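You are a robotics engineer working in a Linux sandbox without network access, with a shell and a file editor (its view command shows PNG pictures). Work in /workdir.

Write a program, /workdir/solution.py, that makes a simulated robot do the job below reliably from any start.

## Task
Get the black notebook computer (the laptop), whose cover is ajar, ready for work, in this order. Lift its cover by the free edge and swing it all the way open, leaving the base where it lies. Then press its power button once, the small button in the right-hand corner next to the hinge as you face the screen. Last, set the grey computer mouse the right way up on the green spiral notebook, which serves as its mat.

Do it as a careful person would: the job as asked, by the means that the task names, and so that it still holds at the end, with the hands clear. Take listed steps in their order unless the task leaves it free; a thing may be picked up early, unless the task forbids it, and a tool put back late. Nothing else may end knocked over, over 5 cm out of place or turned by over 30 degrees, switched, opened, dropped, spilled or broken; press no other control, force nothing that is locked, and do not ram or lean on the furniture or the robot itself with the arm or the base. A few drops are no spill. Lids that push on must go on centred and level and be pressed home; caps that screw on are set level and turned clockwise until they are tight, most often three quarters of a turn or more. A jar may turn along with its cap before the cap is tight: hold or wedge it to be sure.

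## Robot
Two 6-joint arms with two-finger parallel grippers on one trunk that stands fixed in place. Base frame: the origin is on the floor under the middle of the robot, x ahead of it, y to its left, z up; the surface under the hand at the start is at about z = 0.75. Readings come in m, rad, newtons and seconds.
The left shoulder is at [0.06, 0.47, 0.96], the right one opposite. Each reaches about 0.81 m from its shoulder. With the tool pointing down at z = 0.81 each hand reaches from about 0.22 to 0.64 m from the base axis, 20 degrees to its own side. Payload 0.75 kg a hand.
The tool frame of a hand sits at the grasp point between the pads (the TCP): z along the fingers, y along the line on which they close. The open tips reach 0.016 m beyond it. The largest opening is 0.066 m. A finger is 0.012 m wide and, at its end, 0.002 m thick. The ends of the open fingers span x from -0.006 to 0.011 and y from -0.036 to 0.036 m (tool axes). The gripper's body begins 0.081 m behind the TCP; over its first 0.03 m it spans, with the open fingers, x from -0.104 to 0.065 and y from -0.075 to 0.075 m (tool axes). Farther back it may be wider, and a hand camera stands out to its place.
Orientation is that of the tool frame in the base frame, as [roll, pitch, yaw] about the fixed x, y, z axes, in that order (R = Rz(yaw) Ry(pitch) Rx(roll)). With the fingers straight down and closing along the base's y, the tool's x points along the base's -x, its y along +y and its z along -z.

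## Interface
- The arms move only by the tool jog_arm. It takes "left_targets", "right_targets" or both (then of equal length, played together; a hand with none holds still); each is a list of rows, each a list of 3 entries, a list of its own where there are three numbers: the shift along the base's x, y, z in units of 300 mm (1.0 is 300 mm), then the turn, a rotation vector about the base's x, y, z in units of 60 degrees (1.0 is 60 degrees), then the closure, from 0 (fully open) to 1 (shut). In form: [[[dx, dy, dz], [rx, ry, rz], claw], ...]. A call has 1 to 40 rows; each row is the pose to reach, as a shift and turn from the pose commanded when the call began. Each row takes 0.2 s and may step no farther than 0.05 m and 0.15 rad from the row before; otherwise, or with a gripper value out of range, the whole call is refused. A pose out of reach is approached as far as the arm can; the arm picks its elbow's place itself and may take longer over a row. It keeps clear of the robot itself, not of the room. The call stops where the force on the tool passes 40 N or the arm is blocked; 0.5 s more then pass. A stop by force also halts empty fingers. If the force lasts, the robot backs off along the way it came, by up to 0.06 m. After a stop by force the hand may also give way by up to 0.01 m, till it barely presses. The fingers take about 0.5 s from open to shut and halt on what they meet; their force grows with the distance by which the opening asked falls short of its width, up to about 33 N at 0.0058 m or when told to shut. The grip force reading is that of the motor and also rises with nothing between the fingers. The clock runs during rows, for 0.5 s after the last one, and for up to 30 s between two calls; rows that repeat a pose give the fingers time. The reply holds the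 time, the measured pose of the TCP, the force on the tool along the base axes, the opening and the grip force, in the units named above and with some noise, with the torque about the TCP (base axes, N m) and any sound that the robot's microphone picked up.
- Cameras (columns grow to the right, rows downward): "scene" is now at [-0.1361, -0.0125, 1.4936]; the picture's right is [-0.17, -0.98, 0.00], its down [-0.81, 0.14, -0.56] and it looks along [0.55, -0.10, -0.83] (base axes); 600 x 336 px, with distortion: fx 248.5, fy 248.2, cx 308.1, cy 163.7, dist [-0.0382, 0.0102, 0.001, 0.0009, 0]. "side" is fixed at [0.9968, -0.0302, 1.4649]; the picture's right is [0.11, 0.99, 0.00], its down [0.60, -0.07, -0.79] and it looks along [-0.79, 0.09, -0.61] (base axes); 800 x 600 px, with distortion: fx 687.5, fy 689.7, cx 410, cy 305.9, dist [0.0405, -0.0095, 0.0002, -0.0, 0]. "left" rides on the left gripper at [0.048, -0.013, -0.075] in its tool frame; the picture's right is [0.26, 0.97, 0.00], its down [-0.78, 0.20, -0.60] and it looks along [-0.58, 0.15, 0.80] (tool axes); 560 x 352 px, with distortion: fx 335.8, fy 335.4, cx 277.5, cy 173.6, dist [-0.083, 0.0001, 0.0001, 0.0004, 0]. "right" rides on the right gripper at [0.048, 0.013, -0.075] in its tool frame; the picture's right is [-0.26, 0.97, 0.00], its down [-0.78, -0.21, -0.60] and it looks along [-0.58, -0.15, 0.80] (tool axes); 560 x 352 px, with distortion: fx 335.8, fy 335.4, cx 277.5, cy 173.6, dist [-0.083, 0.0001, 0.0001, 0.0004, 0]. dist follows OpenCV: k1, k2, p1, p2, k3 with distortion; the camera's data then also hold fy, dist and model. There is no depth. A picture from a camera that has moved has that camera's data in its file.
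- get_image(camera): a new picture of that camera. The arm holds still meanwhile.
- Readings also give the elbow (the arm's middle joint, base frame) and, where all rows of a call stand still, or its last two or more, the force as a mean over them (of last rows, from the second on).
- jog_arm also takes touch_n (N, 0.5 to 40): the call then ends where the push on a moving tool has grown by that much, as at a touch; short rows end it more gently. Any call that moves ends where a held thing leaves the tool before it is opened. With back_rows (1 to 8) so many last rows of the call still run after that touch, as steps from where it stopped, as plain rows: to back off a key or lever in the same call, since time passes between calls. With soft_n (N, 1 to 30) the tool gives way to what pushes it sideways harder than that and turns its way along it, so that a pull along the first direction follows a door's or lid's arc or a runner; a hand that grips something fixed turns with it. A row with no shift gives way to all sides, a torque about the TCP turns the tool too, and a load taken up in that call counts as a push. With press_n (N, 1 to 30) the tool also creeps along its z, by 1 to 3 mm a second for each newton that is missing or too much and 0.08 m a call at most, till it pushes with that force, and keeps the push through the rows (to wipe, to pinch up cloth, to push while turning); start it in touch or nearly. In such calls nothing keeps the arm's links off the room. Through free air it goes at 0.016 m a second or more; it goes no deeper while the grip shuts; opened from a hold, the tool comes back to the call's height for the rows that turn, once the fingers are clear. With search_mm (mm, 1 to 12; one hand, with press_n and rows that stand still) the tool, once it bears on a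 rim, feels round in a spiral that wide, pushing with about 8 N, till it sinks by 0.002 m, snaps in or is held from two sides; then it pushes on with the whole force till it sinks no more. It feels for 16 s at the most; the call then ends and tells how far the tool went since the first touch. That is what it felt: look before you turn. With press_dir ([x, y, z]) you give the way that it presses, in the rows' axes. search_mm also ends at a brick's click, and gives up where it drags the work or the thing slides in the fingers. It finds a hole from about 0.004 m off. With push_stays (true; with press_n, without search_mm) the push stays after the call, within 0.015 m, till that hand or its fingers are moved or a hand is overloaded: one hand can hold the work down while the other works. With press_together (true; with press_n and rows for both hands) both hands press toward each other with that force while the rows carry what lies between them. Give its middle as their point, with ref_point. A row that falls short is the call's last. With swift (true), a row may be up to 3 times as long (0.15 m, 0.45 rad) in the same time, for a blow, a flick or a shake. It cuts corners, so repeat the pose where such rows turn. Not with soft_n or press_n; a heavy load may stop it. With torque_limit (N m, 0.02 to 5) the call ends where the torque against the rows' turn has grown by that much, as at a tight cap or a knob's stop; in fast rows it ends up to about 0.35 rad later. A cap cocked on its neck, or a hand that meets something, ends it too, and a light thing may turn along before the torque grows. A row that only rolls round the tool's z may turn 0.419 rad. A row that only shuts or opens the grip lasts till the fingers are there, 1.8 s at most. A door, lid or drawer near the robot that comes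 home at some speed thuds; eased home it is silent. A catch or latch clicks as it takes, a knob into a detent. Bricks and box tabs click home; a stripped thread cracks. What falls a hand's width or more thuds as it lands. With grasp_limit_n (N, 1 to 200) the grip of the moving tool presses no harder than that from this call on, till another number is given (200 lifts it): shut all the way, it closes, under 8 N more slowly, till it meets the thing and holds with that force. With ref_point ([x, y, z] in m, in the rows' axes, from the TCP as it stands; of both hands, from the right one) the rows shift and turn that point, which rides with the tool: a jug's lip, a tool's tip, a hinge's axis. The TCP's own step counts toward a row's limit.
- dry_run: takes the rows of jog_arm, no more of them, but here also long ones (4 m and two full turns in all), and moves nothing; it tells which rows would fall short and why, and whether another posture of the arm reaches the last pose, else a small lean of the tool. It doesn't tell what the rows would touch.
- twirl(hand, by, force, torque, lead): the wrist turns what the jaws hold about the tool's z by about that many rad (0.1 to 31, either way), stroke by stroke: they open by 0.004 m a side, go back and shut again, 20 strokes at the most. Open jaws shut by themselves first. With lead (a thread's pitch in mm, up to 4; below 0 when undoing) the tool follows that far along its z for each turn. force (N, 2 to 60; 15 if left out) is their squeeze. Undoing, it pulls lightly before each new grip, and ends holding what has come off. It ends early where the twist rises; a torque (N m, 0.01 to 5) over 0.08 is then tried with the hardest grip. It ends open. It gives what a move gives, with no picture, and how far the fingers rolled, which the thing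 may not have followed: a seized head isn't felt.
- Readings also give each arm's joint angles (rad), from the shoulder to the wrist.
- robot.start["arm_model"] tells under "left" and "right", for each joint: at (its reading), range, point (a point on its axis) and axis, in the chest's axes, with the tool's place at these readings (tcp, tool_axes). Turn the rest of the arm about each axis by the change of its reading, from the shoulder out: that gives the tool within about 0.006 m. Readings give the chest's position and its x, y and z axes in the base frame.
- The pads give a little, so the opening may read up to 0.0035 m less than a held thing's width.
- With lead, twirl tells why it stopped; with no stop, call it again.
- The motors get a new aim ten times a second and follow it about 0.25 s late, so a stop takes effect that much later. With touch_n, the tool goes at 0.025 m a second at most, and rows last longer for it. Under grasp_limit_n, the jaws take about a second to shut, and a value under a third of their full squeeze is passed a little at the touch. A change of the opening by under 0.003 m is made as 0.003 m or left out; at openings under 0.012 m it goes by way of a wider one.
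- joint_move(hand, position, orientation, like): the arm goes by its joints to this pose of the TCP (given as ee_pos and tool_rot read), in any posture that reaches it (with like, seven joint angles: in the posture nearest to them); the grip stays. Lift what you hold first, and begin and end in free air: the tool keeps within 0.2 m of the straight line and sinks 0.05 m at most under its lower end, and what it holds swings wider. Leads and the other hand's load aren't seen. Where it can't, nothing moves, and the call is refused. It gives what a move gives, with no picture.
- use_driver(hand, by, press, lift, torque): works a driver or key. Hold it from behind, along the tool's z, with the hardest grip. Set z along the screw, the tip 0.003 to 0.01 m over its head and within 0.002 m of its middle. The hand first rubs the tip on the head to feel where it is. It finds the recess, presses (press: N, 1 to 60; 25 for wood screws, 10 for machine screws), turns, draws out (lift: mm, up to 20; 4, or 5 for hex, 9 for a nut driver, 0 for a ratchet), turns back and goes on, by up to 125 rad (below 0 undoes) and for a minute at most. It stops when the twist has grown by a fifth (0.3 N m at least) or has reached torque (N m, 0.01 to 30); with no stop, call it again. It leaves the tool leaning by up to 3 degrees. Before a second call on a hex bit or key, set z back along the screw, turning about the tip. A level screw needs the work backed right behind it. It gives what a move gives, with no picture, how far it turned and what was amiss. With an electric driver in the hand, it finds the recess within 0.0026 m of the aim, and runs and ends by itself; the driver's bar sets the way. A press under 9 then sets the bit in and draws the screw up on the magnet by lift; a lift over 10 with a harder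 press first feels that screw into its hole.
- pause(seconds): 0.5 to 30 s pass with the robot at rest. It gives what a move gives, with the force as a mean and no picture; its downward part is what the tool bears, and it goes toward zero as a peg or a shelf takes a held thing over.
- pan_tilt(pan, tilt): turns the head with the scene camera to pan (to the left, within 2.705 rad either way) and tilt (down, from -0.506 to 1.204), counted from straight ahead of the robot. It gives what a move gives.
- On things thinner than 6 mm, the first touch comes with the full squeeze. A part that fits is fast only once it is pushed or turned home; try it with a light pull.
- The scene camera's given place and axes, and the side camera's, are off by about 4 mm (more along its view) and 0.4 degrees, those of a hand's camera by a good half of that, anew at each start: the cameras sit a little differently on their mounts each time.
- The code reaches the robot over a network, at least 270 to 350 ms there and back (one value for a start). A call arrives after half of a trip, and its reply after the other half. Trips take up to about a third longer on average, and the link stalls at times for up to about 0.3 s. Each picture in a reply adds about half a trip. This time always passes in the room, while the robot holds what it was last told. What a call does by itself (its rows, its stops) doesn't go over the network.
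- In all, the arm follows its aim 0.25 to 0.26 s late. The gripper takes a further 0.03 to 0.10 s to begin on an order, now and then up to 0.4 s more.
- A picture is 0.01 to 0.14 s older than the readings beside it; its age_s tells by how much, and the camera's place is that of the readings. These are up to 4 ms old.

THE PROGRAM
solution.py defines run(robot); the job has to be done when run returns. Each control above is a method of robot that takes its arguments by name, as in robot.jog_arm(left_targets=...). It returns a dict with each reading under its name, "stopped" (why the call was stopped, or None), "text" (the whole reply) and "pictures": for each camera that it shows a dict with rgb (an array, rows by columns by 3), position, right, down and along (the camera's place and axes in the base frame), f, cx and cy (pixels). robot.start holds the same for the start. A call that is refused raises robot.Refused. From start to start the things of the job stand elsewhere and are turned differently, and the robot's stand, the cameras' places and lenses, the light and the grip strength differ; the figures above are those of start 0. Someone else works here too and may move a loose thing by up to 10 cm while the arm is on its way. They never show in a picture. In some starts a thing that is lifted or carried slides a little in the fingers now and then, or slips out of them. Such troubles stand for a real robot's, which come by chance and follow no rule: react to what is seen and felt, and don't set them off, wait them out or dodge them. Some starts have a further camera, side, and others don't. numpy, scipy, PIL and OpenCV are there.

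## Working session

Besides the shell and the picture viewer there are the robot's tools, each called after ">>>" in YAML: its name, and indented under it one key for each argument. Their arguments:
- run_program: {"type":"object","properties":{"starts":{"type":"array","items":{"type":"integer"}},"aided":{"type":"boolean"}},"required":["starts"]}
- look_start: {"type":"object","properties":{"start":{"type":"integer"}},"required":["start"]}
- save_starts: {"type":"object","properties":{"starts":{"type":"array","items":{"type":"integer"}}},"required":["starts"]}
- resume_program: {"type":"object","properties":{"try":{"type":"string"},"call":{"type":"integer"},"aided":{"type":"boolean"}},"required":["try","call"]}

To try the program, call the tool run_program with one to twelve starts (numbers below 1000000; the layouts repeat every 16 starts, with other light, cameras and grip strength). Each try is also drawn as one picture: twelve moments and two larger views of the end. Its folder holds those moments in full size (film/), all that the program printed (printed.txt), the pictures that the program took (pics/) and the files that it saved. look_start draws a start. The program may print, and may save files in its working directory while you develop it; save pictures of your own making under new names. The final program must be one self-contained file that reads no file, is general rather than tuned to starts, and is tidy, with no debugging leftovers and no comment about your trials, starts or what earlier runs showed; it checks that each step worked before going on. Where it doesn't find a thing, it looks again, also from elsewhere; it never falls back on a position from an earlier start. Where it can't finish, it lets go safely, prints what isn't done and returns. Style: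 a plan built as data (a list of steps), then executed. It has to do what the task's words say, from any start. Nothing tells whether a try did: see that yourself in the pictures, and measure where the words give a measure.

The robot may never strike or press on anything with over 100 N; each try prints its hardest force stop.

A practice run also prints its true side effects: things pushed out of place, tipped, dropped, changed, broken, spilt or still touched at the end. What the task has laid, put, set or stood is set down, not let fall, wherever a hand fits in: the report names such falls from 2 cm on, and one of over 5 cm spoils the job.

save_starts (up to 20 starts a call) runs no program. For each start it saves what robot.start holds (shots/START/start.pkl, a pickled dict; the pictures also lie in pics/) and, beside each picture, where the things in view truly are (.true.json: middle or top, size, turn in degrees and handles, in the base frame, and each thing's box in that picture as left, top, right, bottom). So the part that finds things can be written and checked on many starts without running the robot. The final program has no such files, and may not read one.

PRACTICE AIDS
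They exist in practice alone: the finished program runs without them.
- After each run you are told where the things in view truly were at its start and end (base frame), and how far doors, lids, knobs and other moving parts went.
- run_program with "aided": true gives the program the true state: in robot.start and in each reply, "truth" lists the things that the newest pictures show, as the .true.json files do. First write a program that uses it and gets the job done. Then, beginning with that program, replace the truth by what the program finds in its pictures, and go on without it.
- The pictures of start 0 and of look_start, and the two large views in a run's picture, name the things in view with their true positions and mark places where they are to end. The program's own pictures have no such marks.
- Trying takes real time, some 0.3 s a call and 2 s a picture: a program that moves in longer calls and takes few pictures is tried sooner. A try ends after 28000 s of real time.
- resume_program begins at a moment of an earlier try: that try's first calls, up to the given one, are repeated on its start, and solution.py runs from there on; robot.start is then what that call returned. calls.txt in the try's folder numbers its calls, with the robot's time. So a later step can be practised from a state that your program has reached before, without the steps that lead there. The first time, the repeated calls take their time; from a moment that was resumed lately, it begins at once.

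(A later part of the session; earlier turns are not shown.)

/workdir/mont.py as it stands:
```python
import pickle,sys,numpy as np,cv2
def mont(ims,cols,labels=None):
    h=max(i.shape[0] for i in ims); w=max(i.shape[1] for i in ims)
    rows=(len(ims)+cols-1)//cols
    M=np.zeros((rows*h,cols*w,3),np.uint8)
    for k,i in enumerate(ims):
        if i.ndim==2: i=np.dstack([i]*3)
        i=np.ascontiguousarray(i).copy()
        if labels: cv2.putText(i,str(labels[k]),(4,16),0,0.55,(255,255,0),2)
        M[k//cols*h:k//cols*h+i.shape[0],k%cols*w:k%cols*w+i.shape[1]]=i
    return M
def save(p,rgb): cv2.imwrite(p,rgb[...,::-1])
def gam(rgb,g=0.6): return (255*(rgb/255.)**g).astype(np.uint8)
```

View /workdir/tmp/a.png

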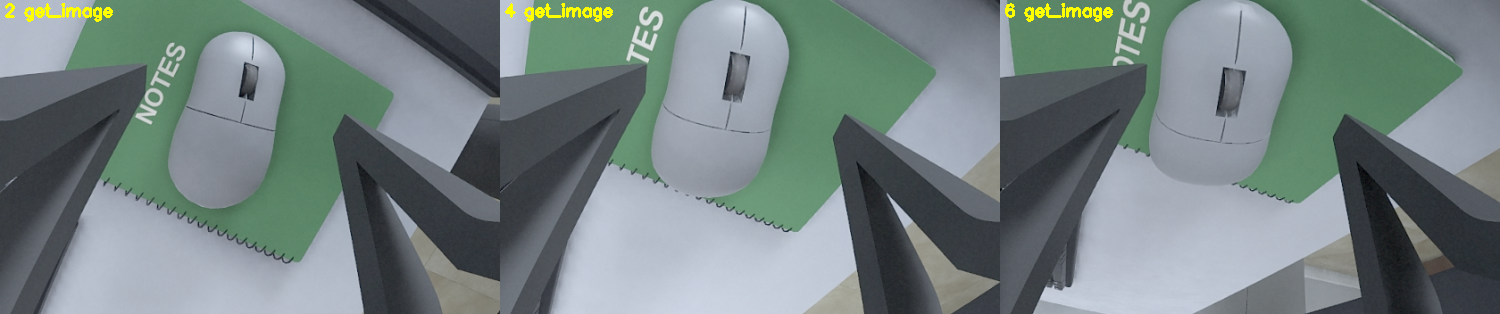

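```bash
cd /workdir && wc -l head.py tail.py devwrap.py mk.sh && cat mk.sh && cat head.py
```

```text
  364 head.py
  423 tail.py
   40 devwrap.py
    4 mk.sh
  831 total
#!/bin/bash
# mk.sh dev|final
if [ "$1" = final ]; then cat head.py tail.py | grep -v '#DEV' > solution.py; else cat head.py tail.py devwrap.py $2 > solution.py; fi
python3 -m py_compile solution.py && wc -l solution.py
"""Open the laptop, press its power button once and set the mouse on the green notebook."""
import itertools
from collections import namedtuple
from contextlib import suppress

import cv2
import numpy as np
from scipy.ndimage import map_coordinates
from scipy.optimize import minimize
from scipy.spatial.transform import Rotation

X, Y, Z = np.eye(3)
TABLE = 0.75
OPEN = 0.066
FINGERTIPS = np.array([0.0035, 0.0, 0.0165])  # between the fingers' ends, in tool axes
STIFFNESS = 1500.0  # of an arm, N/m
HOOK_POSTURE = [1.4, 0.7, 0, 1.4, -1.1, 0.8, 0.4]
CARRY_HEIGHT = 0.034

# The laptop's frame has its origin in the middle of the hinge; x points away from the user.
HINGE_HEIGHT = 0.022
BASE_FRONT = -0.2405
HALF_WIDTH = 0.1775
COVER_LENGTH = 0.243
HALF_OPEN = 49.0
FULLY_OPEN = 105.0
BUTTON_CORNER = np.array([-0.023, -0.157, -0.004])
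NOTEBOOK_SIZE = np.array([0.21, 0.155, 0.013])


def note(*a): pass  #DEV
class Trouble(Exception):
    """A step has not worked."""


# ---------------------------------------------------------------- geometry

Pose = namedtuple("Pose", "pos rot")


def shifted(pose, offset):
    return Pose(pose.pos + offset, pose.rot)


def turn(axis, degrees):
    return Rotation.from_euler(axis, degrees, degrees=True).as_matrix()


def pointing(down, heading, roll=0.0):
    """Tool axes with the fingers dipped by down along heading; at no roll the camera is underneath."""
    return turn("z", heading) @ turn("y", 90 + down) @ turn("z", roll)


def folded(degrees, period=180):
    return (degrees + period / 2) % period - period / 2


def grid(*axes):
    return np.array(list(itertools.product(*axes)), float)


def climb(score, start, steps):
    """The local maximum of score near start, and its value."""
    steps = np.asarray(steps, float)
    simplex = np.vstack([np.zeros(len(steps)), np.eye(len(steps))])
    best = minimize(lambda v: -score(start + v * steps), simplex[0], method="Nelder-Mead",
                    options=dict(initial_simplex=simplex, xatol=0.02, fatol=np.inf))
    return start + best.x * steps, -best.fun


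def best_of(scored, count):
    return sorted(scored, key=lambda entry: -entry[1])[:count]


class Place:
    """Where a thing lies and how it is turned about the vertical."""

    def __init__(self, origin, yaw):
        self.origin, self.yaw, self.axes = np.array(origin, float), yaw, turn("z", yaw)

    def at(self, local):
        return self.origin + np.asarray(local, float) @ self.axes.T

    def local(self, points):
        return (points - self.origin) @ self.axes


class Laptop(Place):
    BASE = grid((BASE_FRONT, 0.001), (-HALF_WIDTH, HALF_WIDTH), (-HINGE_HEIGHT, -0.001))
    COVER = grid((-0.238, 0.001), (-HALF_WIDTH, HALF_WIDTH), (-0.002, 0.005))

    def __init__(self, x, y, yaw, angle):
        super().__init__([x, y, TABLE + HINGE_HEIGHT], yaw)
        self.angle = angle

    def solids(self):
        return [self.at(self.BASE), self.at(self.COVER @ turn("y", self.angle).T)]


class Notebook(Place):
    BLOCK = grid((-0.5, 0.5), (-0.5, 0.5), (-0.5, 0)) * NOTEBOOK_SIZE

    def __init__(self, x, y, yaw):
        super().__init__([x, y, TABLE + NOTEBOOK_SIZE[2]], yaw)

    def solids(self):
        return [self.at(self.BLOCK)]

    def margin(self, points):
        """How far the outermost of the points lies inside the notebook's outline."""
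        return (NOTEBOOK_SIZE / 2 - np.abs(self.local(points)))[..., :2].min()


def mouse_shell(along, around):
    """Points on the mouse: along runs from -1 (rear) to 1 (nose), around is the angle from its ridge."""
    width = (1 - np.abs(along) ** 4.2) ** 0.54 * np.polyval([4.1, 9.4, 2.4, -6.2, 30.2], along)
    height = (1 - np.abs(along) ** 2.15) ** 0.555 * (27.1 - 5.4 * along)
    side, up = np.sin(around), np.cos(around)
    radius = (np.abs(side) ** 2.8 + np.abs(up) ** 2.8) ** (-1 / 2.8)
    shell = 56 * along, width * radius * side, 10.3 + np.where(up > 0, height, np.minimum(height, 10.3)) * radius * up
    return np.stack(np.broadcast_arrays(*shell), -1) / 1000


def unit(vectors):
    return vectors / (np.linalg.norm(vectors, axis=-1, keepdims=True) + 1e-12)


SHELL = mouse_shell(np.sin(np.linspace(-1.55, 1.55, 40))[:, None], np.linspace(-2.6, 2.6, 50))
SHELL_NORMALS = unit(np.cross(*np.gradient(SHELL, axis=(0, 1))))
CROSS_SEAM = mouse_shell(0.099, np.linspace(-1, 1, 31))
MIDDLE_SEAM = mouse_shell(np.r_[0.12:0.32:8j, 0.73:0.89:5j], 0.0)
WHEEL_SLOT = mouse_shell(np.linspace(0.34, 0.7, 8), 0.0)
SLOT_NORMALS = np.repeat([Y, -Y, -X, X], [8, 8, 3, 3], axis=0)
SLOT_EDGES = np.vstack([WHEEL_SLOT + 0.0046 * Y, WHEEL_SLOT - 0.0046 * Y,
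                        *(WHEEL_SLOT[end] + np.outer([-0.003, 0, 0.003], Y) for end in (0, -1))])
PLAIN_SHELL = mouse_shell(*np.vstack([grid(np.r_[-0.7:-0.05:6j], np.r_[-0.6:0.6:5j]), grid(np.r_[0.2:0.7:6j], (-0.6, 0.6))]).T)


# ---------------------------------------------------------------- seeing

class View:
    """One picture with its camera's model."""

    def __init__(self, picture):
        self.rgb = np.asarray(picture["rgb"], np.float32)
        self.position = np.array(picture["position"], float)
        u, _, v = np.linalg.svd(np.array([picture[k] for k in ("right", "down", "along")], float).T)
        self.axes = u @ v
        self.focal = np.array([picture["f"], picture.get("fy", picture["f"])])
        self.centre = np.array([picture["cx"], picture["cy"]])
        self.distortion = picture.get("dist", [0.0] * 5)

    def project(self, points):
        q = (points - self.position) @ self.axes
        x, y = (np.clip(q[..., k] / np.maximum(q[..., 2], 1e-3), -1.5, 1.5) for k in (0, 1))
        k1, k2, p1, p2, k3 = self.distortion
        r = x * x + y * y
        gain = 1 + r * (k1 + r * (k2 + r * k3)) + 2 * p1 * y + 2 * p2 * x
        return np.stack([x * gain + p2 * r, y * gain + p1 * r], -1) * self.focal + self.centre

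    def shows(self, uv):
        return ((uv > 1) & (uv < np.array(self.rgb.shape[1::-1]) - 2)).all(-1)

    def from_above(self, centre, reach, cell):
        """The level plane round centre as a square map, and the place of each of its cells."""
        offsets = np.arange(reach, -reach, -cell)
        places = np.dstack(np.meshgrid(offsets, offsets, [0.0], indexing="ij")) + centre
        return cv2.remap(self.rgb, self.project(places).astype(np.float32), None, cv2.INTER_LINEAR), places

    def log_grey(self, sigma):
        return blur(np.log(self.rgb.mean(2) + 15), sigma)

    def white(self):
        """The colour of the bare table."""
        colours = self.rgb[::4, ::4].reshape(-1, 3)
        return np.median(colours[colours.sum(1) >= np.percentile(colours.sum(1), 80)], axis=0)

    def coverage(self, weights, zoom):
        """A function that sums the weights over all that some convex solids cover in the picture."""
        weights = cv2.resize(weights, None, fx=zoom, fy=zoom) / zoom ** 2

        def total(solids):
            hulls = [cv2.convexHull(np.int32(((self.project(s) + 0.5) * zoom - 0.5) * 16)) for s in solids]
            corners = np.clip(np.vstack(hulls)[:, 0] // 16, 0, np.array(weights.shape[::-1]) - 1)
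            low, high = corners.min(0), corners.max(0) + 2
            patch = weights[low[1]:high[1], low[0]:high[0]]
            mask = np.zeros(patch.shape, np.uint8)
            for hull in hulls:
                cv2.fillConvexPoly(mask, np.int32(hull - 16 * low), 1, shift=4)
            return cv2.mean(patch, mask)[0] * cv2.countNonZero(mask)

        return total


def blur(image, sigma):
    return cv2.GaussianBlur(np.float32(image), (0, 0), sigma)


def sample(image, uv):
    return map_coordinates(image, [uv[..., 1], uv[..., 0]], order=1, mode="nearest")


def ramp(values, low, high):
    return np.clip((values - low) / (high - low), 0, 1)


def saturate(values, half):
    return values / (np.abs(values) + half)


def find_laptop(view):
    """Fit base and cover to the black outline on the white table."""
    light = ramp(view.rgb[..., 0] / view.white()[0], 0.18, 0.75)  # in red, even the lit screen is dark

    def fit(sigma, zoom):
        weights = cv2.Laplacian(blur(light, sigma), cv2.CV_32F) * sigma - 0.04 * np.float32(light)
        total = view.coverage(weights, zoom)
        return lambda v: total(Laptop(*v).solids())

    rough, fine = fit(2.5, 1), fit(0.9, 6)
    found = []
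    for angle in (20, 50, 75, 100):
        start = max(grid(np.arange(0.38, 0.67, 0.02), np.arange(-0.3, 0.21, 0.02), [0], [angle]), key=rough)
        start = climb(rough, start, [0.01, 0.01, 4, 8])[0]
        found.append(climb(fine, start, [0.003, 0.003, 1, 2]))
    best, score = max(found, key=lambda f: f[1])
    best, score = climb(fine, best, [0.002, 0.002, 0.7, 1.5])
    note('laptop', best * [1000, 1000, 1, 1], round(score / view.focal[0], 3))  #DEV
    return Laptop(*best) if score > 0.15 * view.focal[0] else None


def screen_is_lit(view, laptop):
    screen = laptop.at(grid(np.r_[-0.19:-0.05:8j], np.r_[-0.12:0.12:12j], [0]) @ turn("y", laptop.angle).T)
    colours = view.rgb / view.white()
    note('blue', round(float(np.median(sample(colours[..., 2] - colours[..., 0], view.project(screen)))), 2))  #DEV
    return np.median(sample(colours[..., 2] - colours[..., 0], view.project(screen))) > 0.15


def find_notebook(view):
    """Fit the notebook to the largest green patch; dark parts of the picture may hide some of it."""
    def greenness(rgb):
        rgb = blur(rgb, 0.7) / view.white()
        return ramp((rgb[..., 1] - rgb[..., [0, 2]].max(-1)) / (rgb[..., 1] + 0.15), 0.1, 0.25)

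    top, places = view.from_above([0.45, 0.0, TABLE], 0.65, 0.005)
    green = greenness(top) * (places[..., 0] < 0.75)
    patch = blur(green, 10)
    if patch.max() < 0.25:
        return None
    middle = places[np.unravel_index(patch.argmax(), patch.shape)]
    weights = greenness(view.rgb) - 0.5 * ramp(view.rgb[..., 2] / view.white()[2], 0.45, 0.7)
    total = view.coverage(np.float32(weights), 2)

    def fit(v):
        return total(Notebook(*v).solids())

    found = [climb(fit, np.array([middle[0], middle[1], yaw]), [0.015, 0.015, 8]) for yaw in (-45, 0, 45, 90)]
    note('notebook', best_of(found, 1)[0][0] * [1000, 1000, 1], round(best_of(found, 1)[0][1]))  #DEV
    return Notebook(*best_of(found, 1)[0][0])


def dark_spots(view, centre, reach):
    """Places near centre that look like a mouse's wheel: dark, on an even grey."""
    cell = 0.002
    top, places = view.from_above([centre[0], centre[1], TABLE + 0.036], reach, cell)
    level = blur(np.log(top.min(2) + 15), 1.8)
    ring = [np.roll(level, np.int32(np.round(7 * turn("z", a)[0, :2])), (0, 1)) for a in range(0, 360, 30)]
    low, high = np.sort(ring, axis=0)[[4, 10]]
    depth = (low - level - (high - low)) * view.shows(view.project(places)) * (places[..., 0] < 0.68)
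    peaks = (depth > 0.04) & (depth == cv2.dilate(depth, np.ones((9, 9))))
    return places[peaks][np.argsort(-depth[peaks])[:16]]


def mouse_likeness(view, pixels_per_mm, sigma):
    """A function that rates poses (x, y, z, yaw) by outline, wheel slot, seams and even grey."""
    close_up = ramp(pixels_per_mm, 0.4, 1.0)
    image = view.log_grey(sigma)
    shade = -np.log((blur(view.rgb, sigma) / view.white()).min(2) + 0.05)

    def likeness(pose, shifts=np.zeros(3)):
        mouse = Place(pose[:3], pose[3])

        def pixels(points):
            return view.project(mouse.at(points) + shifts[..., None, :])

        def across(points, normals, span):
            uv = pixels(points)
            step = unit(view.project(mouse.at(points + 1e-4 * normals)) - view.project(mouse.at(points))) * span * sigma
            return sample(image, np.array([uv - step, uv, uv + step])) * view.shows(uv)

        def seam(points, normal):
            before, on, after = across(points, normal, 2.5)
            return saturate((before + after) / 2 - on, 0.1 / sigma).mean(-1)

        grazing = 0.1 - np.abs((unit(mouse.local(view.position) - SHELL) * SHELL_NORMALS).sum(-1))
        inner, _, outer = across(SHELL[grazing > 0], SHELL_NORMALS[grazing > 0], 1.5)
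        outline = np.average(saturate(np.abs(outer - inner), 0.1), -1, grazing[grazing > 0])
        inner, _, outer = across(SLOT_EDGES, SLOT_NORMALS, 1.5)
        slot = saturate(outer - inner, 0.3).mean(-1)
        seams = (seam(CROSS_SEAM, X) + 0.5 * seam(MIDDLE_SEAM, Y)) * close_up
        body = sample(shade, pixels(PLAIN_SHELL))
        flaws = 2 * body.std(-1) + np.interp(body.mean(-1), [0.1, 0.25, 0.8, 1.4], [0.5 - 0.5 * close_up, 0, 0, 1.5])
        afloat = (pose[2] - TABLE - 0.006) / 0.04 / min(pixels_per_mm, 1)
        globals()['TERMS'] = np.round([outline, slot, seams, flaws, body.mean()], 2) if globals().get('DBG') else 0  #DEV
        return 2 * outline + 1.5 * slot + seams - flaws - afloat ** 2

    return likeness


def find_mouse(view, centre, reach, least=1.2):
    """The grey mouse within reach of centre; its x axis points at its nose."""
    pixels_per_mm = view.focal[0] / np.linalg.norm(view.position - centre) / 1000
    rough = mouse_likeness(view, pixels_per_mm, 0.4 + 1.1 * pixels_per_mm)
    fine = mouse_likeness(view, pixels_per_mm, 0.5 + 0.3 * pixels_per_mm)
    starts = []
    for spot, yaw in itertools.product(dark_spots(view, centre, reach), range(0, 360, 10)):
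        shifts = Place(np.zeros(3), yaw).at(grid(np.r_[-8:8:9j], (-2, 0, 2), [0]) / 1000 - WHEEL_SLOT.mean(0))
        pose = np.r_[spot + shifts[0], yaw]
        scores = rough(pose, shifts - shifts[0])
        starts.append((np.r_[spot + shifts[scores.argmax()], yaw], scores.max()))
    found = [climb(rough, start, [0.002, 0.002, 0.004, 4]) for start, _ in best_of(starts, 10)]
    found = [climb(fine, start, [0.001, 0.001, 0.002, 1.5]) for start, _ in best_of(found, 4)]
    for pose, score in best_of(found, 1):
        globals().update(FOUND=found, FINE=fine, SCORE=score)  #DEV
        note('mouse', pose * [1000, 1000, 1000, 1], round(score, 2))  #DEV
        if score > least:
            return Place(pose[:3], pose[3])
    return None


def find_button(view, guess, reach):
    """The place of the power symbol within reach of guess."""
    cell = 0.0004
    top, places = view.from_above(guess, reach + 25 * cell, cell)
    found = []
    for scale in (0.88, 1.0, 1.14):
        down, right = np.mgrid[-25:26, -25:26] * cell * 1000 / scale
        radius = np.hypot(down, right)
        symbol = (np.abs(radius - 1.95) < 0.45) | ((np.abs(right) < 0.45) & (np.abs(down - 1.6) < 1.5))
        match = cv2.matchTemplate(blur(top.mean(2), 0.7), blur(0.25 * (radius < 4.5) + symbol, 1.2), cv2.TM_CCOEFF_NORMED)
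        row, column = np.unravel_index(match.argmax(), match.shape)
        found.append((places[row + 25, column + 25], match.max()))
    place, score = best_of(found, 1)[0]
    note('button', place * 1000, round(float(score), 2))  #DEV
    return place if score > 0.7 else None


def find_fingertips(view, hand):
    """Where a hand's camera sees the point between the ends of its open fingers, in tool axes."""
    edges = []
    for side in (-OPEN / 2, OPEN / 2):
        a, b = np.array([0.005, side, 0]), np.array([-0.005, side, 0])
        edges += [(a, b), (a, a + [0.0058, 0, -0.02]), (b, b + [-0.002, 0, -0.011])]
    model = np.array([a + (b - a) * np.linspace(0.1, 0.9, 12)[:, None] for a, b in edges])
    image = view.log_grey(1.3)

    def score(tips):
        uv = view.project((model + tips[..., None, None, :]) @ hand.rot.T + hand.pos)
        across = 1.5 * unit(uv[..., -1:, ::-1] - uv[..., :1, ::-1]) * [1, -1]
        step = sample(image, uv + across) - sample(image, uv - across)
        return np.sqrt(np.abs(step.reshape(*step.shape[:-1], 3, 4).mean(-1))).mean((-1, -2))

    trials = FINGERTIPS + grid(np.r_[-5.6:5.6:17j], np.r_[-5.6:5.6:17j], range(-7, 8)) / 1000
    return climb(score, trials[score(trials).argmax()], [0.0004] * 3)[0]
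```

```bash
cd /workdir && cat tail.py
```

```text
# ---------------------------------------------------------------- the robot

class Arm:
    """One arm. Moves count from the measured pose, which works off the lag of the soft joints."""

    def __init__(self, rig, name, side):
        self.rig, self.name = rig, name
        self.shoulder = np.array([0.06, 0.47 * side, 0.96])
        self.rest = Pose(self.shoulder + [0.24, 0, 0.12], pointing(90, 90))
        self.rest_posture = [0, -0.4, 0, 2.0, 0, 1.6, 1.57 * side]
        self.resting = False
        self.aim = self.pose.pos
        self.opening = OPEN
        self.camera_error = np.zeros(3)
        self.trail = []  # the poses by which the hand gets back into free air, the nearest last

    @property
    def pose(self):
        readings = self.rig.readings
        return Pose(np.array(readings[self.name + "_ee_pos"]),
                    Rotation.from_euler("xyz", readings[self.name + "_tool_rot"]).as_matrix())

    @property
    def force(self):
        return np.array(self.rig.readings[self.name + "_contact_force"])

    @property
    def width(self):
        return self.rig.readings[self.name + "_grip_width"]

    def rows(self, shift, rot, opening, step):
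        spin = Rotation.from_matrix(rot @ self.pose.rot.T).as_rotvec()
        change = opening - self.opening
        count = int(np.clip(np.ceil(max(np.linalg.norm(shift) / step, abs(change) / 2 / step,
                                        np.linalg.norm(spin) / 0.12)), 1, 30))
        return [[(shift * part / 0.3).tolist(), (spin * part / np.radians(60)).tolist(),
                 float(np.clip(1 - (self.opening + change * part) / OPEN, 0, 1))]
                for part in np.arange(1, count + 1) / count]

    def move(self, goal=None, opening=None, step=0.025, keep_lag=True, linger=0, **options):
        goal = goal or self.pose
        opening = self.opening if opening is None else opening
        shift = goal.pos - (self.pose.pos if keep_lag else self.aim)
        rows = self.rows(shift, goal.rot, opening, step)
        reply = self.rig.call("jog_arm", **{self.name + "_targets": rows + rows[-1:] * linger}, **options)
        self.aim, self.opening = self.aim + shift, opening
        moved(self, goal, reply)  #DEV
        if reply["stopped"]:
            raise Trouble(f"the {self.name} arm was stopped ({reply['stopped']})")

    def reach(self, goal, within=0.012, **options):
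        for _ in range(3):
            self.move(goal, **options)
            if np.linalg.norm(goal.pos - self.pose.pos) < within:
                break

    def can_reach(self, goal):
        rows = self.rows(goal.pos - self.aim, goal.rot, self.opening, 0.04)
        return "fall short" not in self.rig.call("dry_run", **{self.name + "_targets": rows})["text"]

    def travel(self, goal, posture):
        self.rig.call("joint_move", hand=self.name, position=goal.pos.tolist(), like=list(map(float, posture)),
                      orientation=Rotation.from_matrix(goal.rot).as_euler("xyz").tolist())
        self.aim, self.resting = goal.pos, goal is self.rest
        moved(self, goal, self.rig.readings)  #DEV

    def enter(self, trail, posture, opening=OPEN):
        """Swing over to the first pose, set the fingers and go on through the others."""
        self.travel(trail[0], posture)
        if opening != self.opening:
            self.move(opening=opening)
        self.trail = trail[:1]
        for pose in trail[1:]:
            self.move(pose, step=0.015)
            self.trail.append(pose)

    def bear_down(self, goal, force, depth=0.02, until=lambda: False):
        """Sink in short steps till the hand bears on something with about that force."""
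        friction = 8.0
        for _ in range(20):
            height, load = self.pose.pos[2], self.force[2] - friction
            if load > force - 1.5 or until():
                return
            if height < goal.pos[2] - depth:
                break
            drop = np.clip((force - load) / STIFFNESS, 0.003, 0.006)
            over = goal.pos if load < 3 else self.pose.pos
            self.move(Pose(np.r_[over[:2], height - drop], goal.rot if load < 3 else self.pose.rot), step=0.003)
            if height - self.pose.pos[2] > 0.75 * drop:
                friction = min(self.force[2], 15.0)
        raise Trouble(f"the {self.name} hand felt nothing under it")

    def withdraw(self):
        """Back out along the trail and go to rest with open fingers."""
        while self.trail:
            with suppress(Trouble):
                self.reach(self.trail.pop())
        if not self.resting:
            self.travel(self.rest, self.rest_posture)
        if self.opening != OPEN:
            self.move(opening=OPEN)

    def look(self, calibrate=False):
        """A picture from the hand; with open fingers it can also tell how the camera sits."""
        view = self.rig.look(self.name)
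        if calibrate:
            self.camera_error = find_fingertips(view, self.pose) - FINGERTIPS
            note('camera', self.camera_error * 1000)  #DEV
        view.position -= self.pose.rot @ self.camera_error
        return view


class Rig:
    """The robot with its newest readings and what it has heard."""

    def __init__(self, robot):
        self.robot, self.readings = robot, dict(robot.start)
        self.head = np.array(robot.start["head pan, tilt"], float)
        self.clicks = self.button_clicks = 0
        self.left, self.right = Arm(self, "left", 1), Arm(self, "right", -1)

    def call(self, control, **arguments):
        try:
            reply = getattr(self.robot, control)(**arguments)
        except self.robot.Refused as refusal:
            raise Trouble(f"{control} was refused ({refusal})") from None
        self.readings.update(reply)
        self.clicks += str(reply.get("heard")).count("click")
        return reply

    def look(self, camera):
        return View(self.call("get_image", camera=camera)["pictures"][camera])

    def search(self, finder, name):
        """What finder makes out in the scene picture, with the head turned elsewhere if need be."""
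        for pan, tilt in self.head + [(0.35, 0.05), (-0.25, 0.1), (0.1, -0.2), (0, 0)]:
            found = finder(self.look("scene"))
            if found is not None:
                return found
            self.call("pan_tilt", pan=float(pan), tilt=float(min(tilt, 1.2)))
        raise Trouble(f"the {name} is nowhere to be seen")

    def laptop(self):
        return self.search(find_laptop, "laptop")

    def notebook(self):
        return self.search(find_notebook, "notebook")

    def clear_hands(self):
        for arm in (self.left, self.right):
            with suppress(Trouble):
                arm.withdraw()


# ---------------------------------------------------------------- the cover

def hook(laptop, side, angle, depth=0.022, opening=OPEN, gap=0.0):
    """The left hand with its lower finger reaching by depth past the free edge, gap short of the cover."""
    dip = np.interp(angle, [20, 40, 60, 105], [37, 38, 50, 27])
    skew = np.interp(angle, [20, 46, 105], [25, 27, 23])
    rot = laptop.axes @ turn("y", dip) @ turn("z", -skew) @ pointing(0, 0, 90)
    tip = turn("y", angle) @ [-COVER_LENGTH, side, -gap] + turn("y", max(angle, dip)) @ X * depth
    return Pose(laptop.at(tip) - rot @ [0, -opening / 2, FINGERTIPS[2]], rot)


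def hook_trail(laptop, side, angle):
    before = hook(laptop, side, angle, -0.018, gap=0.018)
    return [shifted(before, 0.06 * Z), before, hook(laptop, side, angle, 0.025, gap=0.018)]


def hooked_angle(left, laptop, side):
    """The cover's angle as the lower finger tells it; the way out follows the cover."""
    x, _, z = laptop.local(left.pose.pos + left.pose.rot @ [0, -left.width / 2, FINGERTIPS[2]])
    angle = np.degrees(np.arctan2(z, -x))
    angle += 0.09 * max(38 - angle, 0)
    left.trail = hook_trail(laptop, side, angle)
    return angle


def confirm_place(rig, laptop):
    """The laptop must still lie where it was seen before the hand came."""
    now = find_laptop(rig.look("scene"))
    if now is not None and np.linalg.norm(now.origin - laptop.origin) > 0.02:
        raise Trouble("the laptop has moved")


def lift_cover(rig):
    """One finger pins the base from the side while the other hand levers the free edge up.

    The arm is too soft to lift the stiff cover, so it follows with open jaws and the shutting finger lifts.
    """
    laptop, left, right = rig.laptop(), rig.left, rig.right
    rot = laptop.axes @ pointing(27, 105, 27)
    pin = Pose(laptop.at([BASE_FRONT + 0.055, 0.025 - HALF_WIDTH, 0]) - rot @ [0, -0.008, FINGERTIPS[2]], rot)
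    way = np.array([[0.008, -0.09, 0.11], [0.008, -0.06, 0.016], [0.008, 0, 0.018]]) @ laptop.axes.T
    right.enter([shifted(pin, offset) for offset in way], [0, 0.5, 0, 2.4, 1.2, 1.1, -2.6], 0.016)
    right.bear_down(pin, 20, depth=0.03)
    confirm_place(rig, laptop)

    side, angle = max(0.0, -0.11 - laptop.origin[1]), laptop.angle
    left.enter(hook_trail(laptop, side, angle), HOOK_POSTURE)
    try:
        for _ in range(14):
            for ahead, opening, inward in ((0, OPEN, 0.007), (6, 0.014, -0.007)):
                goal = shifted(hook(laptop, side, angle + ahead, 0.032, opening), laptop.axes @ [inward, 0, 0.03])
                left.move(goal, opening, step=0.007, keep_lag=False)
                angle = max(hooked_angle(left, laptop, side), angle - 2)
            note('felt', round(angle, 1))  #DEV
            if angle > HALF_OPEN + 4:
                break
    finally:
        left.move(shifted(left.pose, 0.01 * Z), OPEN, keep_lag=False, linger=2)


def swing_cover(rig):
    """One hand presses on the palm rest while the other pushes the free edge round to the hinge's stop."""
    laptop, left, right = rig.laptop(), rig.left, rig.right
    side, angle = 0.075, laptop.angle
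    rot = laptop.axes @ pointing(68, 87, -95)
    pin = Pose(laptop.at([BASE_FRONT + 0.035, side, 0.01]) - rot @ Z * FINGERTIPS[2], rot)
    way = np.array([[-0.055, -0.15, 0.25], [-0.045, -0.01, 0.07], [0.005, 0.005, 0.02], [0, 0, 0]]) @ laptop.axes.T
    right.enter([shifted(pin, offset) for offset in way], [0.5, 0.5, 0, 2.0, 0.4, 0.4, -2.4], 0.0)
    pressing = dict(press_n=18, press_dir=[0, 0, -1], push_stays=True)
    right.move(linger=9, **pressing)
    right.trail[-2:] = [shifted(right.pose, 0.03 * Z), right.pose]
    right.move(shifted(right.pose, laptop.axes @ [-0.005, 0, 0]), step=0.002, linger=2, **pressing)  # takes up the play

    left.enter(hook_trail(laptop, side, angle), HOOK_POSTURE)
    push = np.inf
    for _ in range(20):
        left.move(hook(laptop, side, angle + np.clip(FULLY_OPEN - angle, 2.5, 8)), step=0.007)
        angle = hooked_angle(left, laptop, side)
        note('felt', round(angle, 1))  #DEV
        if angle > FULLY_OPEN + 11 or -left.force @ laptop.axes @ X > push + 6:
            break
        if FULLY_OPEN - 15 < angle < FULLY_OPEN:
            push = -left.force @ laptop.axes @ X


# ---------------------------------------------------------------- the button

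def press_button(rig):
    """The right hand's camera leads the fingertips onto the button; they sink till it clicks."""
    laptop, right = rig.laptop(), rig.right
    rot = laptop.axes @ pointing(65, 0, 180)

    def over(button, back, up, aside=0.0):
        return Pose(button + laptop.axes @ [0.0015 - back, aside, up] - rot @ (FINGERTIPS - 0.005 * X), rot)

    corner = laptop.at(BUTTON_CORNER)
    right.enter([over(corner, 0.13, 0.24), over(corner, 0.045, 0.1)], [0.6, 0.4, 0, 1.8, -0.3, 0.7, -2.3])
    right.look(calibrate=True)
    for aside in (0, 0.025, -0.025):
        right.move(over(corner, 0.026, 0.055, aside), 0.03, step=0.01)
        button = find_button(right.look(), corner, 0.03)
        if button is not None:
            break
    else:
        raise Trouble("the power button is nowhere to be seen")
    for back, up in ((0.016, 0.038), (0.007, 0.022)):
        right.move(over(button, back, up), step=0.008)
        button = find_button(right.look(), button, 0.015)
        if button is None:
            raise Trouble("the power button was lost from sight")
    right.move(over(button, 0, 0.01), step=0.008)
    right.move(opening=0.0)
    right.look()  #DEV
    right.trail.append(over(button, 0.01, 0.055))
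    clicks = rig.clicks
    try:
        right.bear_down(over(button, 0, 0), 14, until=lambda: rig.clicks > clicks)
    finally:
        rig.clear_hands()
        rig.call("pause", seconds=3)
        rig.button_clicks += rig.clicks - clicks


def button_was_pressed(rig):
    """Either sign will do, so that the button is never pressed a second time."""
    screen_is_lit(rig.look("scene"), rig.laptop())  #DEV
    return rig.button_clicks > 0 or screen_is_lit(rig.look("scene"), rig.laptop())


# ---------------------------------------------------------------- the mouse

def hover(left, place):
    """Bring the hand's camera straight over a place, turned so that the wrist has room left."""
    toward = place.origin - left.shoulder
    bearing = np.degrees(np.arctan2(-toward[1], toward[0]))
    heading = 170 - bearing - (170 - bearing - place.yaw) % 180
    pose = Pose(np.r_[place.origin[:2], TABLE + 0.13], pointing(115, heading))
    if left.resting:
        left.travel(shifted(pose, 0.14 * Z), np.radians([bearing, 0, 0, 110, 0, 60, bearing + heading]))
    left.trail = [shifted(pose, 0.14 * Z)]
    left.move(pose)
    return heading


def locate_mouse(rig, notebook):
    """Check the scene camera's guess with the hand's camera, else search round the notebook with it."""
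    guess = find_mouse(rig.look("scene"), notebook.origin, 0.4, least=0.8)
    around = [(-0.16, 0), (-0.16, 0.1), (-0.16, -0.08), (-0.07, 0), (-0.07, 0.12), (-0.16, 0.2), (0, 0.02)]
    places = [Place(notebook.origin + [x, y, 0], 90) for x, y in around]
    for place in [guess] * (guess is not None) + places:
        heading = hover(rig.left, place)
        mouse = find_mouse(rig.left.look(calibrate=True), place.origin, 0.15)
        if mouse is not None:
            return mouse, heading if abs(folded(mouse.yaw - heading)) < 12 else hover(rig.left, mouse)
    raise Trouble("the mouse is nowhere to be seen")


def grasp(mouse, heading, lean):
    """The fingers astride the mouse's waist, their tips just off the table."""
    rot = turn("y", lean) @ pointing(90, heading + folded(mouse.yaw - heading))
    return Pose(mouse.at([0.005, 0, 0.005 + abs(rot[2, 1]) * OPEN / 2]) - rot @ FINGERTIPS, rot)


def pick_mouse(rig, notebook):
    """Close in on the mouse under the hand's camera and grip it. Returns the mouse as it lay."""
    left = rig.left
    mouse, heading = locate_mouse(rig, notebook)
    # Close to the robot the hand has to lean away from it.
    lean = next((a for a in (0, 6, 12, 18) if left.can_reach(shifted(grasp(mouse, heading, a), [-0.008, 0, -0.008]))), 24)
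    for height, ahead in ((0.055, 0.035), (0.032, 0.02)):
        for _ in range(3):
            goal = grasp(mouse, heading, lean)
            left.move(shifted(goal, goal.rot @ [ahead, 0, -height]), step=0.012)
            left.trail = [shifted(goal, 0.24 * Z), shifted(goal, 0.06 * Z)]
            before, mouse = mouse, find_mouse(left.look(), mouse.origin, 0.12)
            if mouse is None or abs(folded(mouse.yaw - heading)) > 30:
                raise Trouble("the mouse is no longer where it was seen")
            if np.linalg.norm(mouse.origin - before.origin) < height / 4:
                break
    goal = grasp(mouse, heading, lean)
    for height in (0.02, 0.011, 0.0):
        left.move(shifted(goal, goal.rot @ [0, 0, -height]), step=0.005)
    left.look()  #DEV
    if left.pose.pos[2] > goal.pos[2] + 0.011:
        raise Trouble("the fingers did not get down beside the mouse")
    left.move(opening=0.0, step=1.0, grasp_limit_n=20)
    if not holds_mouse(left):
        raise Trouble("the fingers missed the mouse")
    return mouse


def holds_mouse(left):
    return left.opening == 0 and left.width > 0.045


def move_mouse(rig):
    """Carry the mouse low over the table, set it down on the middle of the notebook and let go."""
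    left, notebook = rig.left, rig.notebook()
    try:
        mouse = pick_mouse(rig, notebook)
        held = left.pose
        left.reach(shifted(held, (TABLE + CARRY_HEIGHT - mouse.origin[2]) * Z), 0.006, step=0.008)
        for _ in range(3):
            spin = turn("z", folded(notebook.yaw - mouse.yaw, 90))
            goal = Pose(notebook.origin + spin @ (held.pos - mouse.origin), spin @ held.rot)
            left.move(shifted(goal, (CARRY_HEIGHT - NOTEBOOK_SIZE[2]) * Z), step=0.015)
            now = find_notebook(rig.look("scene"))
            left.look()  #DEV
            if now is None or np.linalg.norm(now.origin - notebook.origin) < 0.02:
                break
            notebook = now
        left.bear_down(goal, 6, depth=0.03)
        left.move(opening=OPEN, step=0.01, linger=1)
    finally:
        let_go(left)


def let_go(left):
    """Set down what the hand still holds, open it and mark the way out straight up."""
    if holds_mouse(left):
        with suppress(Trouble):
            left.bear_down(left.pose, 6, depth=0.06)
    left.trail = [shifted(left.pose, 0.22 * Z), shifted(left.pose, left.pose.rot @ Z * -0.06)]
    if left.opening != OPEN:
        left.move(opening=OPEN, linger=1)


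def mouse_on_notebook(rig):
    notebook = rig.notebook()
    mouse = find_mouse(rig.look("scene"), notebook.origin, 0.13)
    return mouse is not None and notebook.margin(mouse.at(SHELL)) > 0.003


# ---------------------------------------------------------------- the plan

Step = namedtuple("Step", "name act done attempts")

PLAN = [
    Step("lift the cover by its free edge", lift_cover, lambda rig: rig.laptop().angle > HALF_OPEN, 4),
    Step("swing the cover all the way open", swing_cover, lambda rig: rig.laptop().angle > FULLY_OPEN - 3, 3),
    Step("press the power button once", press_button, button_was_pressed, 4),
    Step("set the mouse on the notebook", move_mouse, mouse_on_notebook, 6),
]


def carry_out(rig, step):
    """Act till the step's check holds, with the hands clear for each check."""
    for attempt in range(step.attempts + 1):
        rig.clear_hands()
        try:
            if step.done(rig):
                return True
            note('=====', step.name, attempt)  #DEV
            if attempt < step.attempts:
                step.act(rig)
        except Trouble as trouble:
            print(f"Trying to {step.name}: {trouble}.")
    return False


def run(robot):
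    rig = Rig(robot)
    for number, step in enumerate(PLAN):
        if not carry_out(rig, step):
            print("Not done: " + "; ".join(rest.name for rest in PLAN[number:]) + ".")
            return
    print("All steps are done.")
```

```bash
cd /workdir && cat devwrap.py; cat sm.py; cat seg.sh; cat show.py; ls runs | tail -20
```

```text
import pickle, builtins, sys
np.set_printoptions(precision=1, suppress=True, linewidth=250)
OUT = open('out.txt', 'w'); LOG = []; TRUE = {}; FIRST = {}
def fmt(a):
    return ' '.join(('[' + ' '.join(f'{v:.1f}'.replace('.0', '') for v in x) + ']') if isinstance(x, np.ndarray) else str(x) for x in a)
def note(*a):
    extra = ()
    if a[0] == 'laptop' and 'laptop lid' in TRUE:
        l = TRUE['laptop lid']; extra = ('ERR', a[1] - [l['pivot'][0] * 1000, l['pivot'][1] * 1000, -np.degrees(l['axis'][0]), l['now']])
    if a[0] == 'mouse' and 'computer mouse' in TRUE:
        m = TRUE['computer mouse']; e = a[1] - [*(np.array(m['centre']) * 1000 - [0, 0, 19]), m['yaw'] + 90]; e[3] = (e[3] + 180) % 360 - 180; extra = ('ERR', e)
    if a[0] == 'notebook' and 'notebook' in TRUE:
        m = TRUE['notebook']; e = a[1] - [*(np.array(m['centre'][:2]) * 1000), m['yaw']]; e[2] = e[2] % 180 - 90; extra = ('ERR', e)
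    builtins.print(f'   #{len(LOG) - 1}', fmt(a + extra), file=OUT, flush=True)
def print(*a):
    builtins.print(*a); note('PRINT', *a)
def moved(arm, goal, r):
    f = sys._getframe(2); who = f.f_code.co_name[:9]; st = ()
    if 'laptop lid' in TRUE:
        l, l0 = TRUE['laptop lid'], FIRST['laptop lid']; m, m0 = TRUE['computer mouse'], FIRST['computer mouse']
        st = ('| lid', l['now'], (np.array(l['pivot']) - l0['pivot']) * 1000, round(-np.degrees(l['axis'][0]), 1))
        if arm.name == 'left' and arm.rig.button_clicks: st = ('| m', np.array(m['centre']) * 1000, m['yaw'], m['tilt'])
        elif arm.name == 'left' and not arm.rig.right.resting: st += ('R', np.round(arm.rig.right.pose.pos * 1000), np.round(arm.rig.right.force))
    odd = [l[:150] for l in r['text'].split('\n') if l and not l.startswith(('left_', 'right_', 'left joints', 'right joints', 'chest', 'head', 't:'))]
    builtins.print(fmt((len(LOG) - 1, arm.name[0], who, np.round(arm.pose.pos * 1000), 'e', np.round((arm.pose.pos - goal.pos) * 1000), round(np.degrees(Rotation.from_matrix(arm.pose.rot @ goal.rot.T).magnitude())),
        'lag', np.round((arm.aim - arm.pose.pos) * 1000), 'F', np.round(arm.force), 'w', round(arm.width * 1000)) + st + tuple(odd)), file=OUT, flush=True)
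def keep(name, args, r):
    LOG.append((name, r))
    for o in r.get('truth') or []:
        TRUE[o['name']] = o; FIRST.setdefault(o['name'], o)
    return r
class Spy:
    def __init__(s, r): s.r = r; s.start = keep('start', {}, r.start); s.Refused = r.Refused
    def __getattr__(s, n): return lambda **k: keep(n, k, getattr(s.r, n)(**k))
real_run = run
def run(robot):
    try: real_run(Spy(robot))
    finally: pickle.dump(LOG, open('log.pkl', 'wb'))
import sys,re,glob
# compact summary of runs
for d in sorted(glob.glob(f'runs/{sys.argv[1]}_*'),key=lambda s:int(s.split('start')[1])):
    L=open(d+'/out.txt').read().split('\n'); print('##',d[5:])
    lid=lambda l:re.search(r'lid (\S+ \[.*?\] \S+)',l).group(1) if 'lid ' in l else ''
    F=lambda l:sum(float(v)**2 for v in re.search(r' F \[(.*?)\]',l).group(1).split())**.5
    for who in ('l lift_cove','r swing_cov','l swing_cov'):
        A=[l for l in L if who in l]
        if A: print(' ',who[:7],len(A),lid(A[-1]),'F',round(max(map(F,A))),end=';')
    A=[l for l in L if 'lid ' in l]
    M=[l for l in L if ' F [' in l]; k=max(M,key=F)
    print(' end',lid(A[-1]) if A else '','Fmax',round(F(k)),k[:16])
    print('  scores: lap',min([re.search(r'\] (\S+)',l).group(1) for l in L if ' laptop [' in l],default=''),'btn',[l.split()[-1] for l in L if ' button [' in l],'blue',[l.split()[-1] for l in L if ' blue ' in l][-2:],'mouse',[re.search(r'\] (\S+)',l).group(1) for l in L if ' mouse [' in l])
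    print('  tilt',''.join(m.group(1)+' ' for l in L for m in [re.search(r'\| m \[.*?\] \S+ (\d+)',l)] if m and 'hover' not in l))
    for l in L:
        if 'PRINT' in l and 'All steps' not in l or 'heard' in l or 'reach,' in l or 'topped' in l or re.search(r'===== .* [1-9]$',l): print('  ',l[:230])
#!/bin/bash
# seg.sh RUN FROM TO
awk -v a=$2 -v b=$3 '{n=$1; sub("#","",n); if (n+0>=a && n+0<=b) print}' runs/$1/out.txt | sed 's/stops so far.*N//; s/-0\([] ]\)/0\1/g' | cut -c1-${4:-150}
import sys,pickle
from mont import *
# usage: show.py run cols width idx[:x0,y0,x1,y1]...
L=pickle.load(open(f'runs/{sys.argv[1]}/log.pkl','rb')); cols=int(sys.argv[2]); W=int(sys.argv[3])
ims=[];lab=[]
for a in sys.argv[4:]:
    i=int(a.split(':')[0])
    for c,p in L[i][1]['pictures'].items():
        im=p['rgb']
        if ':' in a:
            x0,y0,x1,y1=map(int,a.split(':')[1].split(',')); im=im[y0:y1,x0:x1]
        ims.append(cv2.resize(gam(im,0.55),(W,int(W*im.shape[0]/im.shape[1])),interpolation=cv2.INTER_AREA if W<im.shape[1] else cv2.INTER_CUBIC));lab.append(f'{i} {L[i][0]}')
save('tmp/a.png',mont(ims,cols,lab))
008_start4
008_start5
008_start7
009_start12
009_start2
010_start2
011_start2
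012_start0
012_start12
012_start5
013_start12
014_start2
015_start0
016_start14
017_start0
018_start12
018_start2
018_start4
018_start5
019_start4
```

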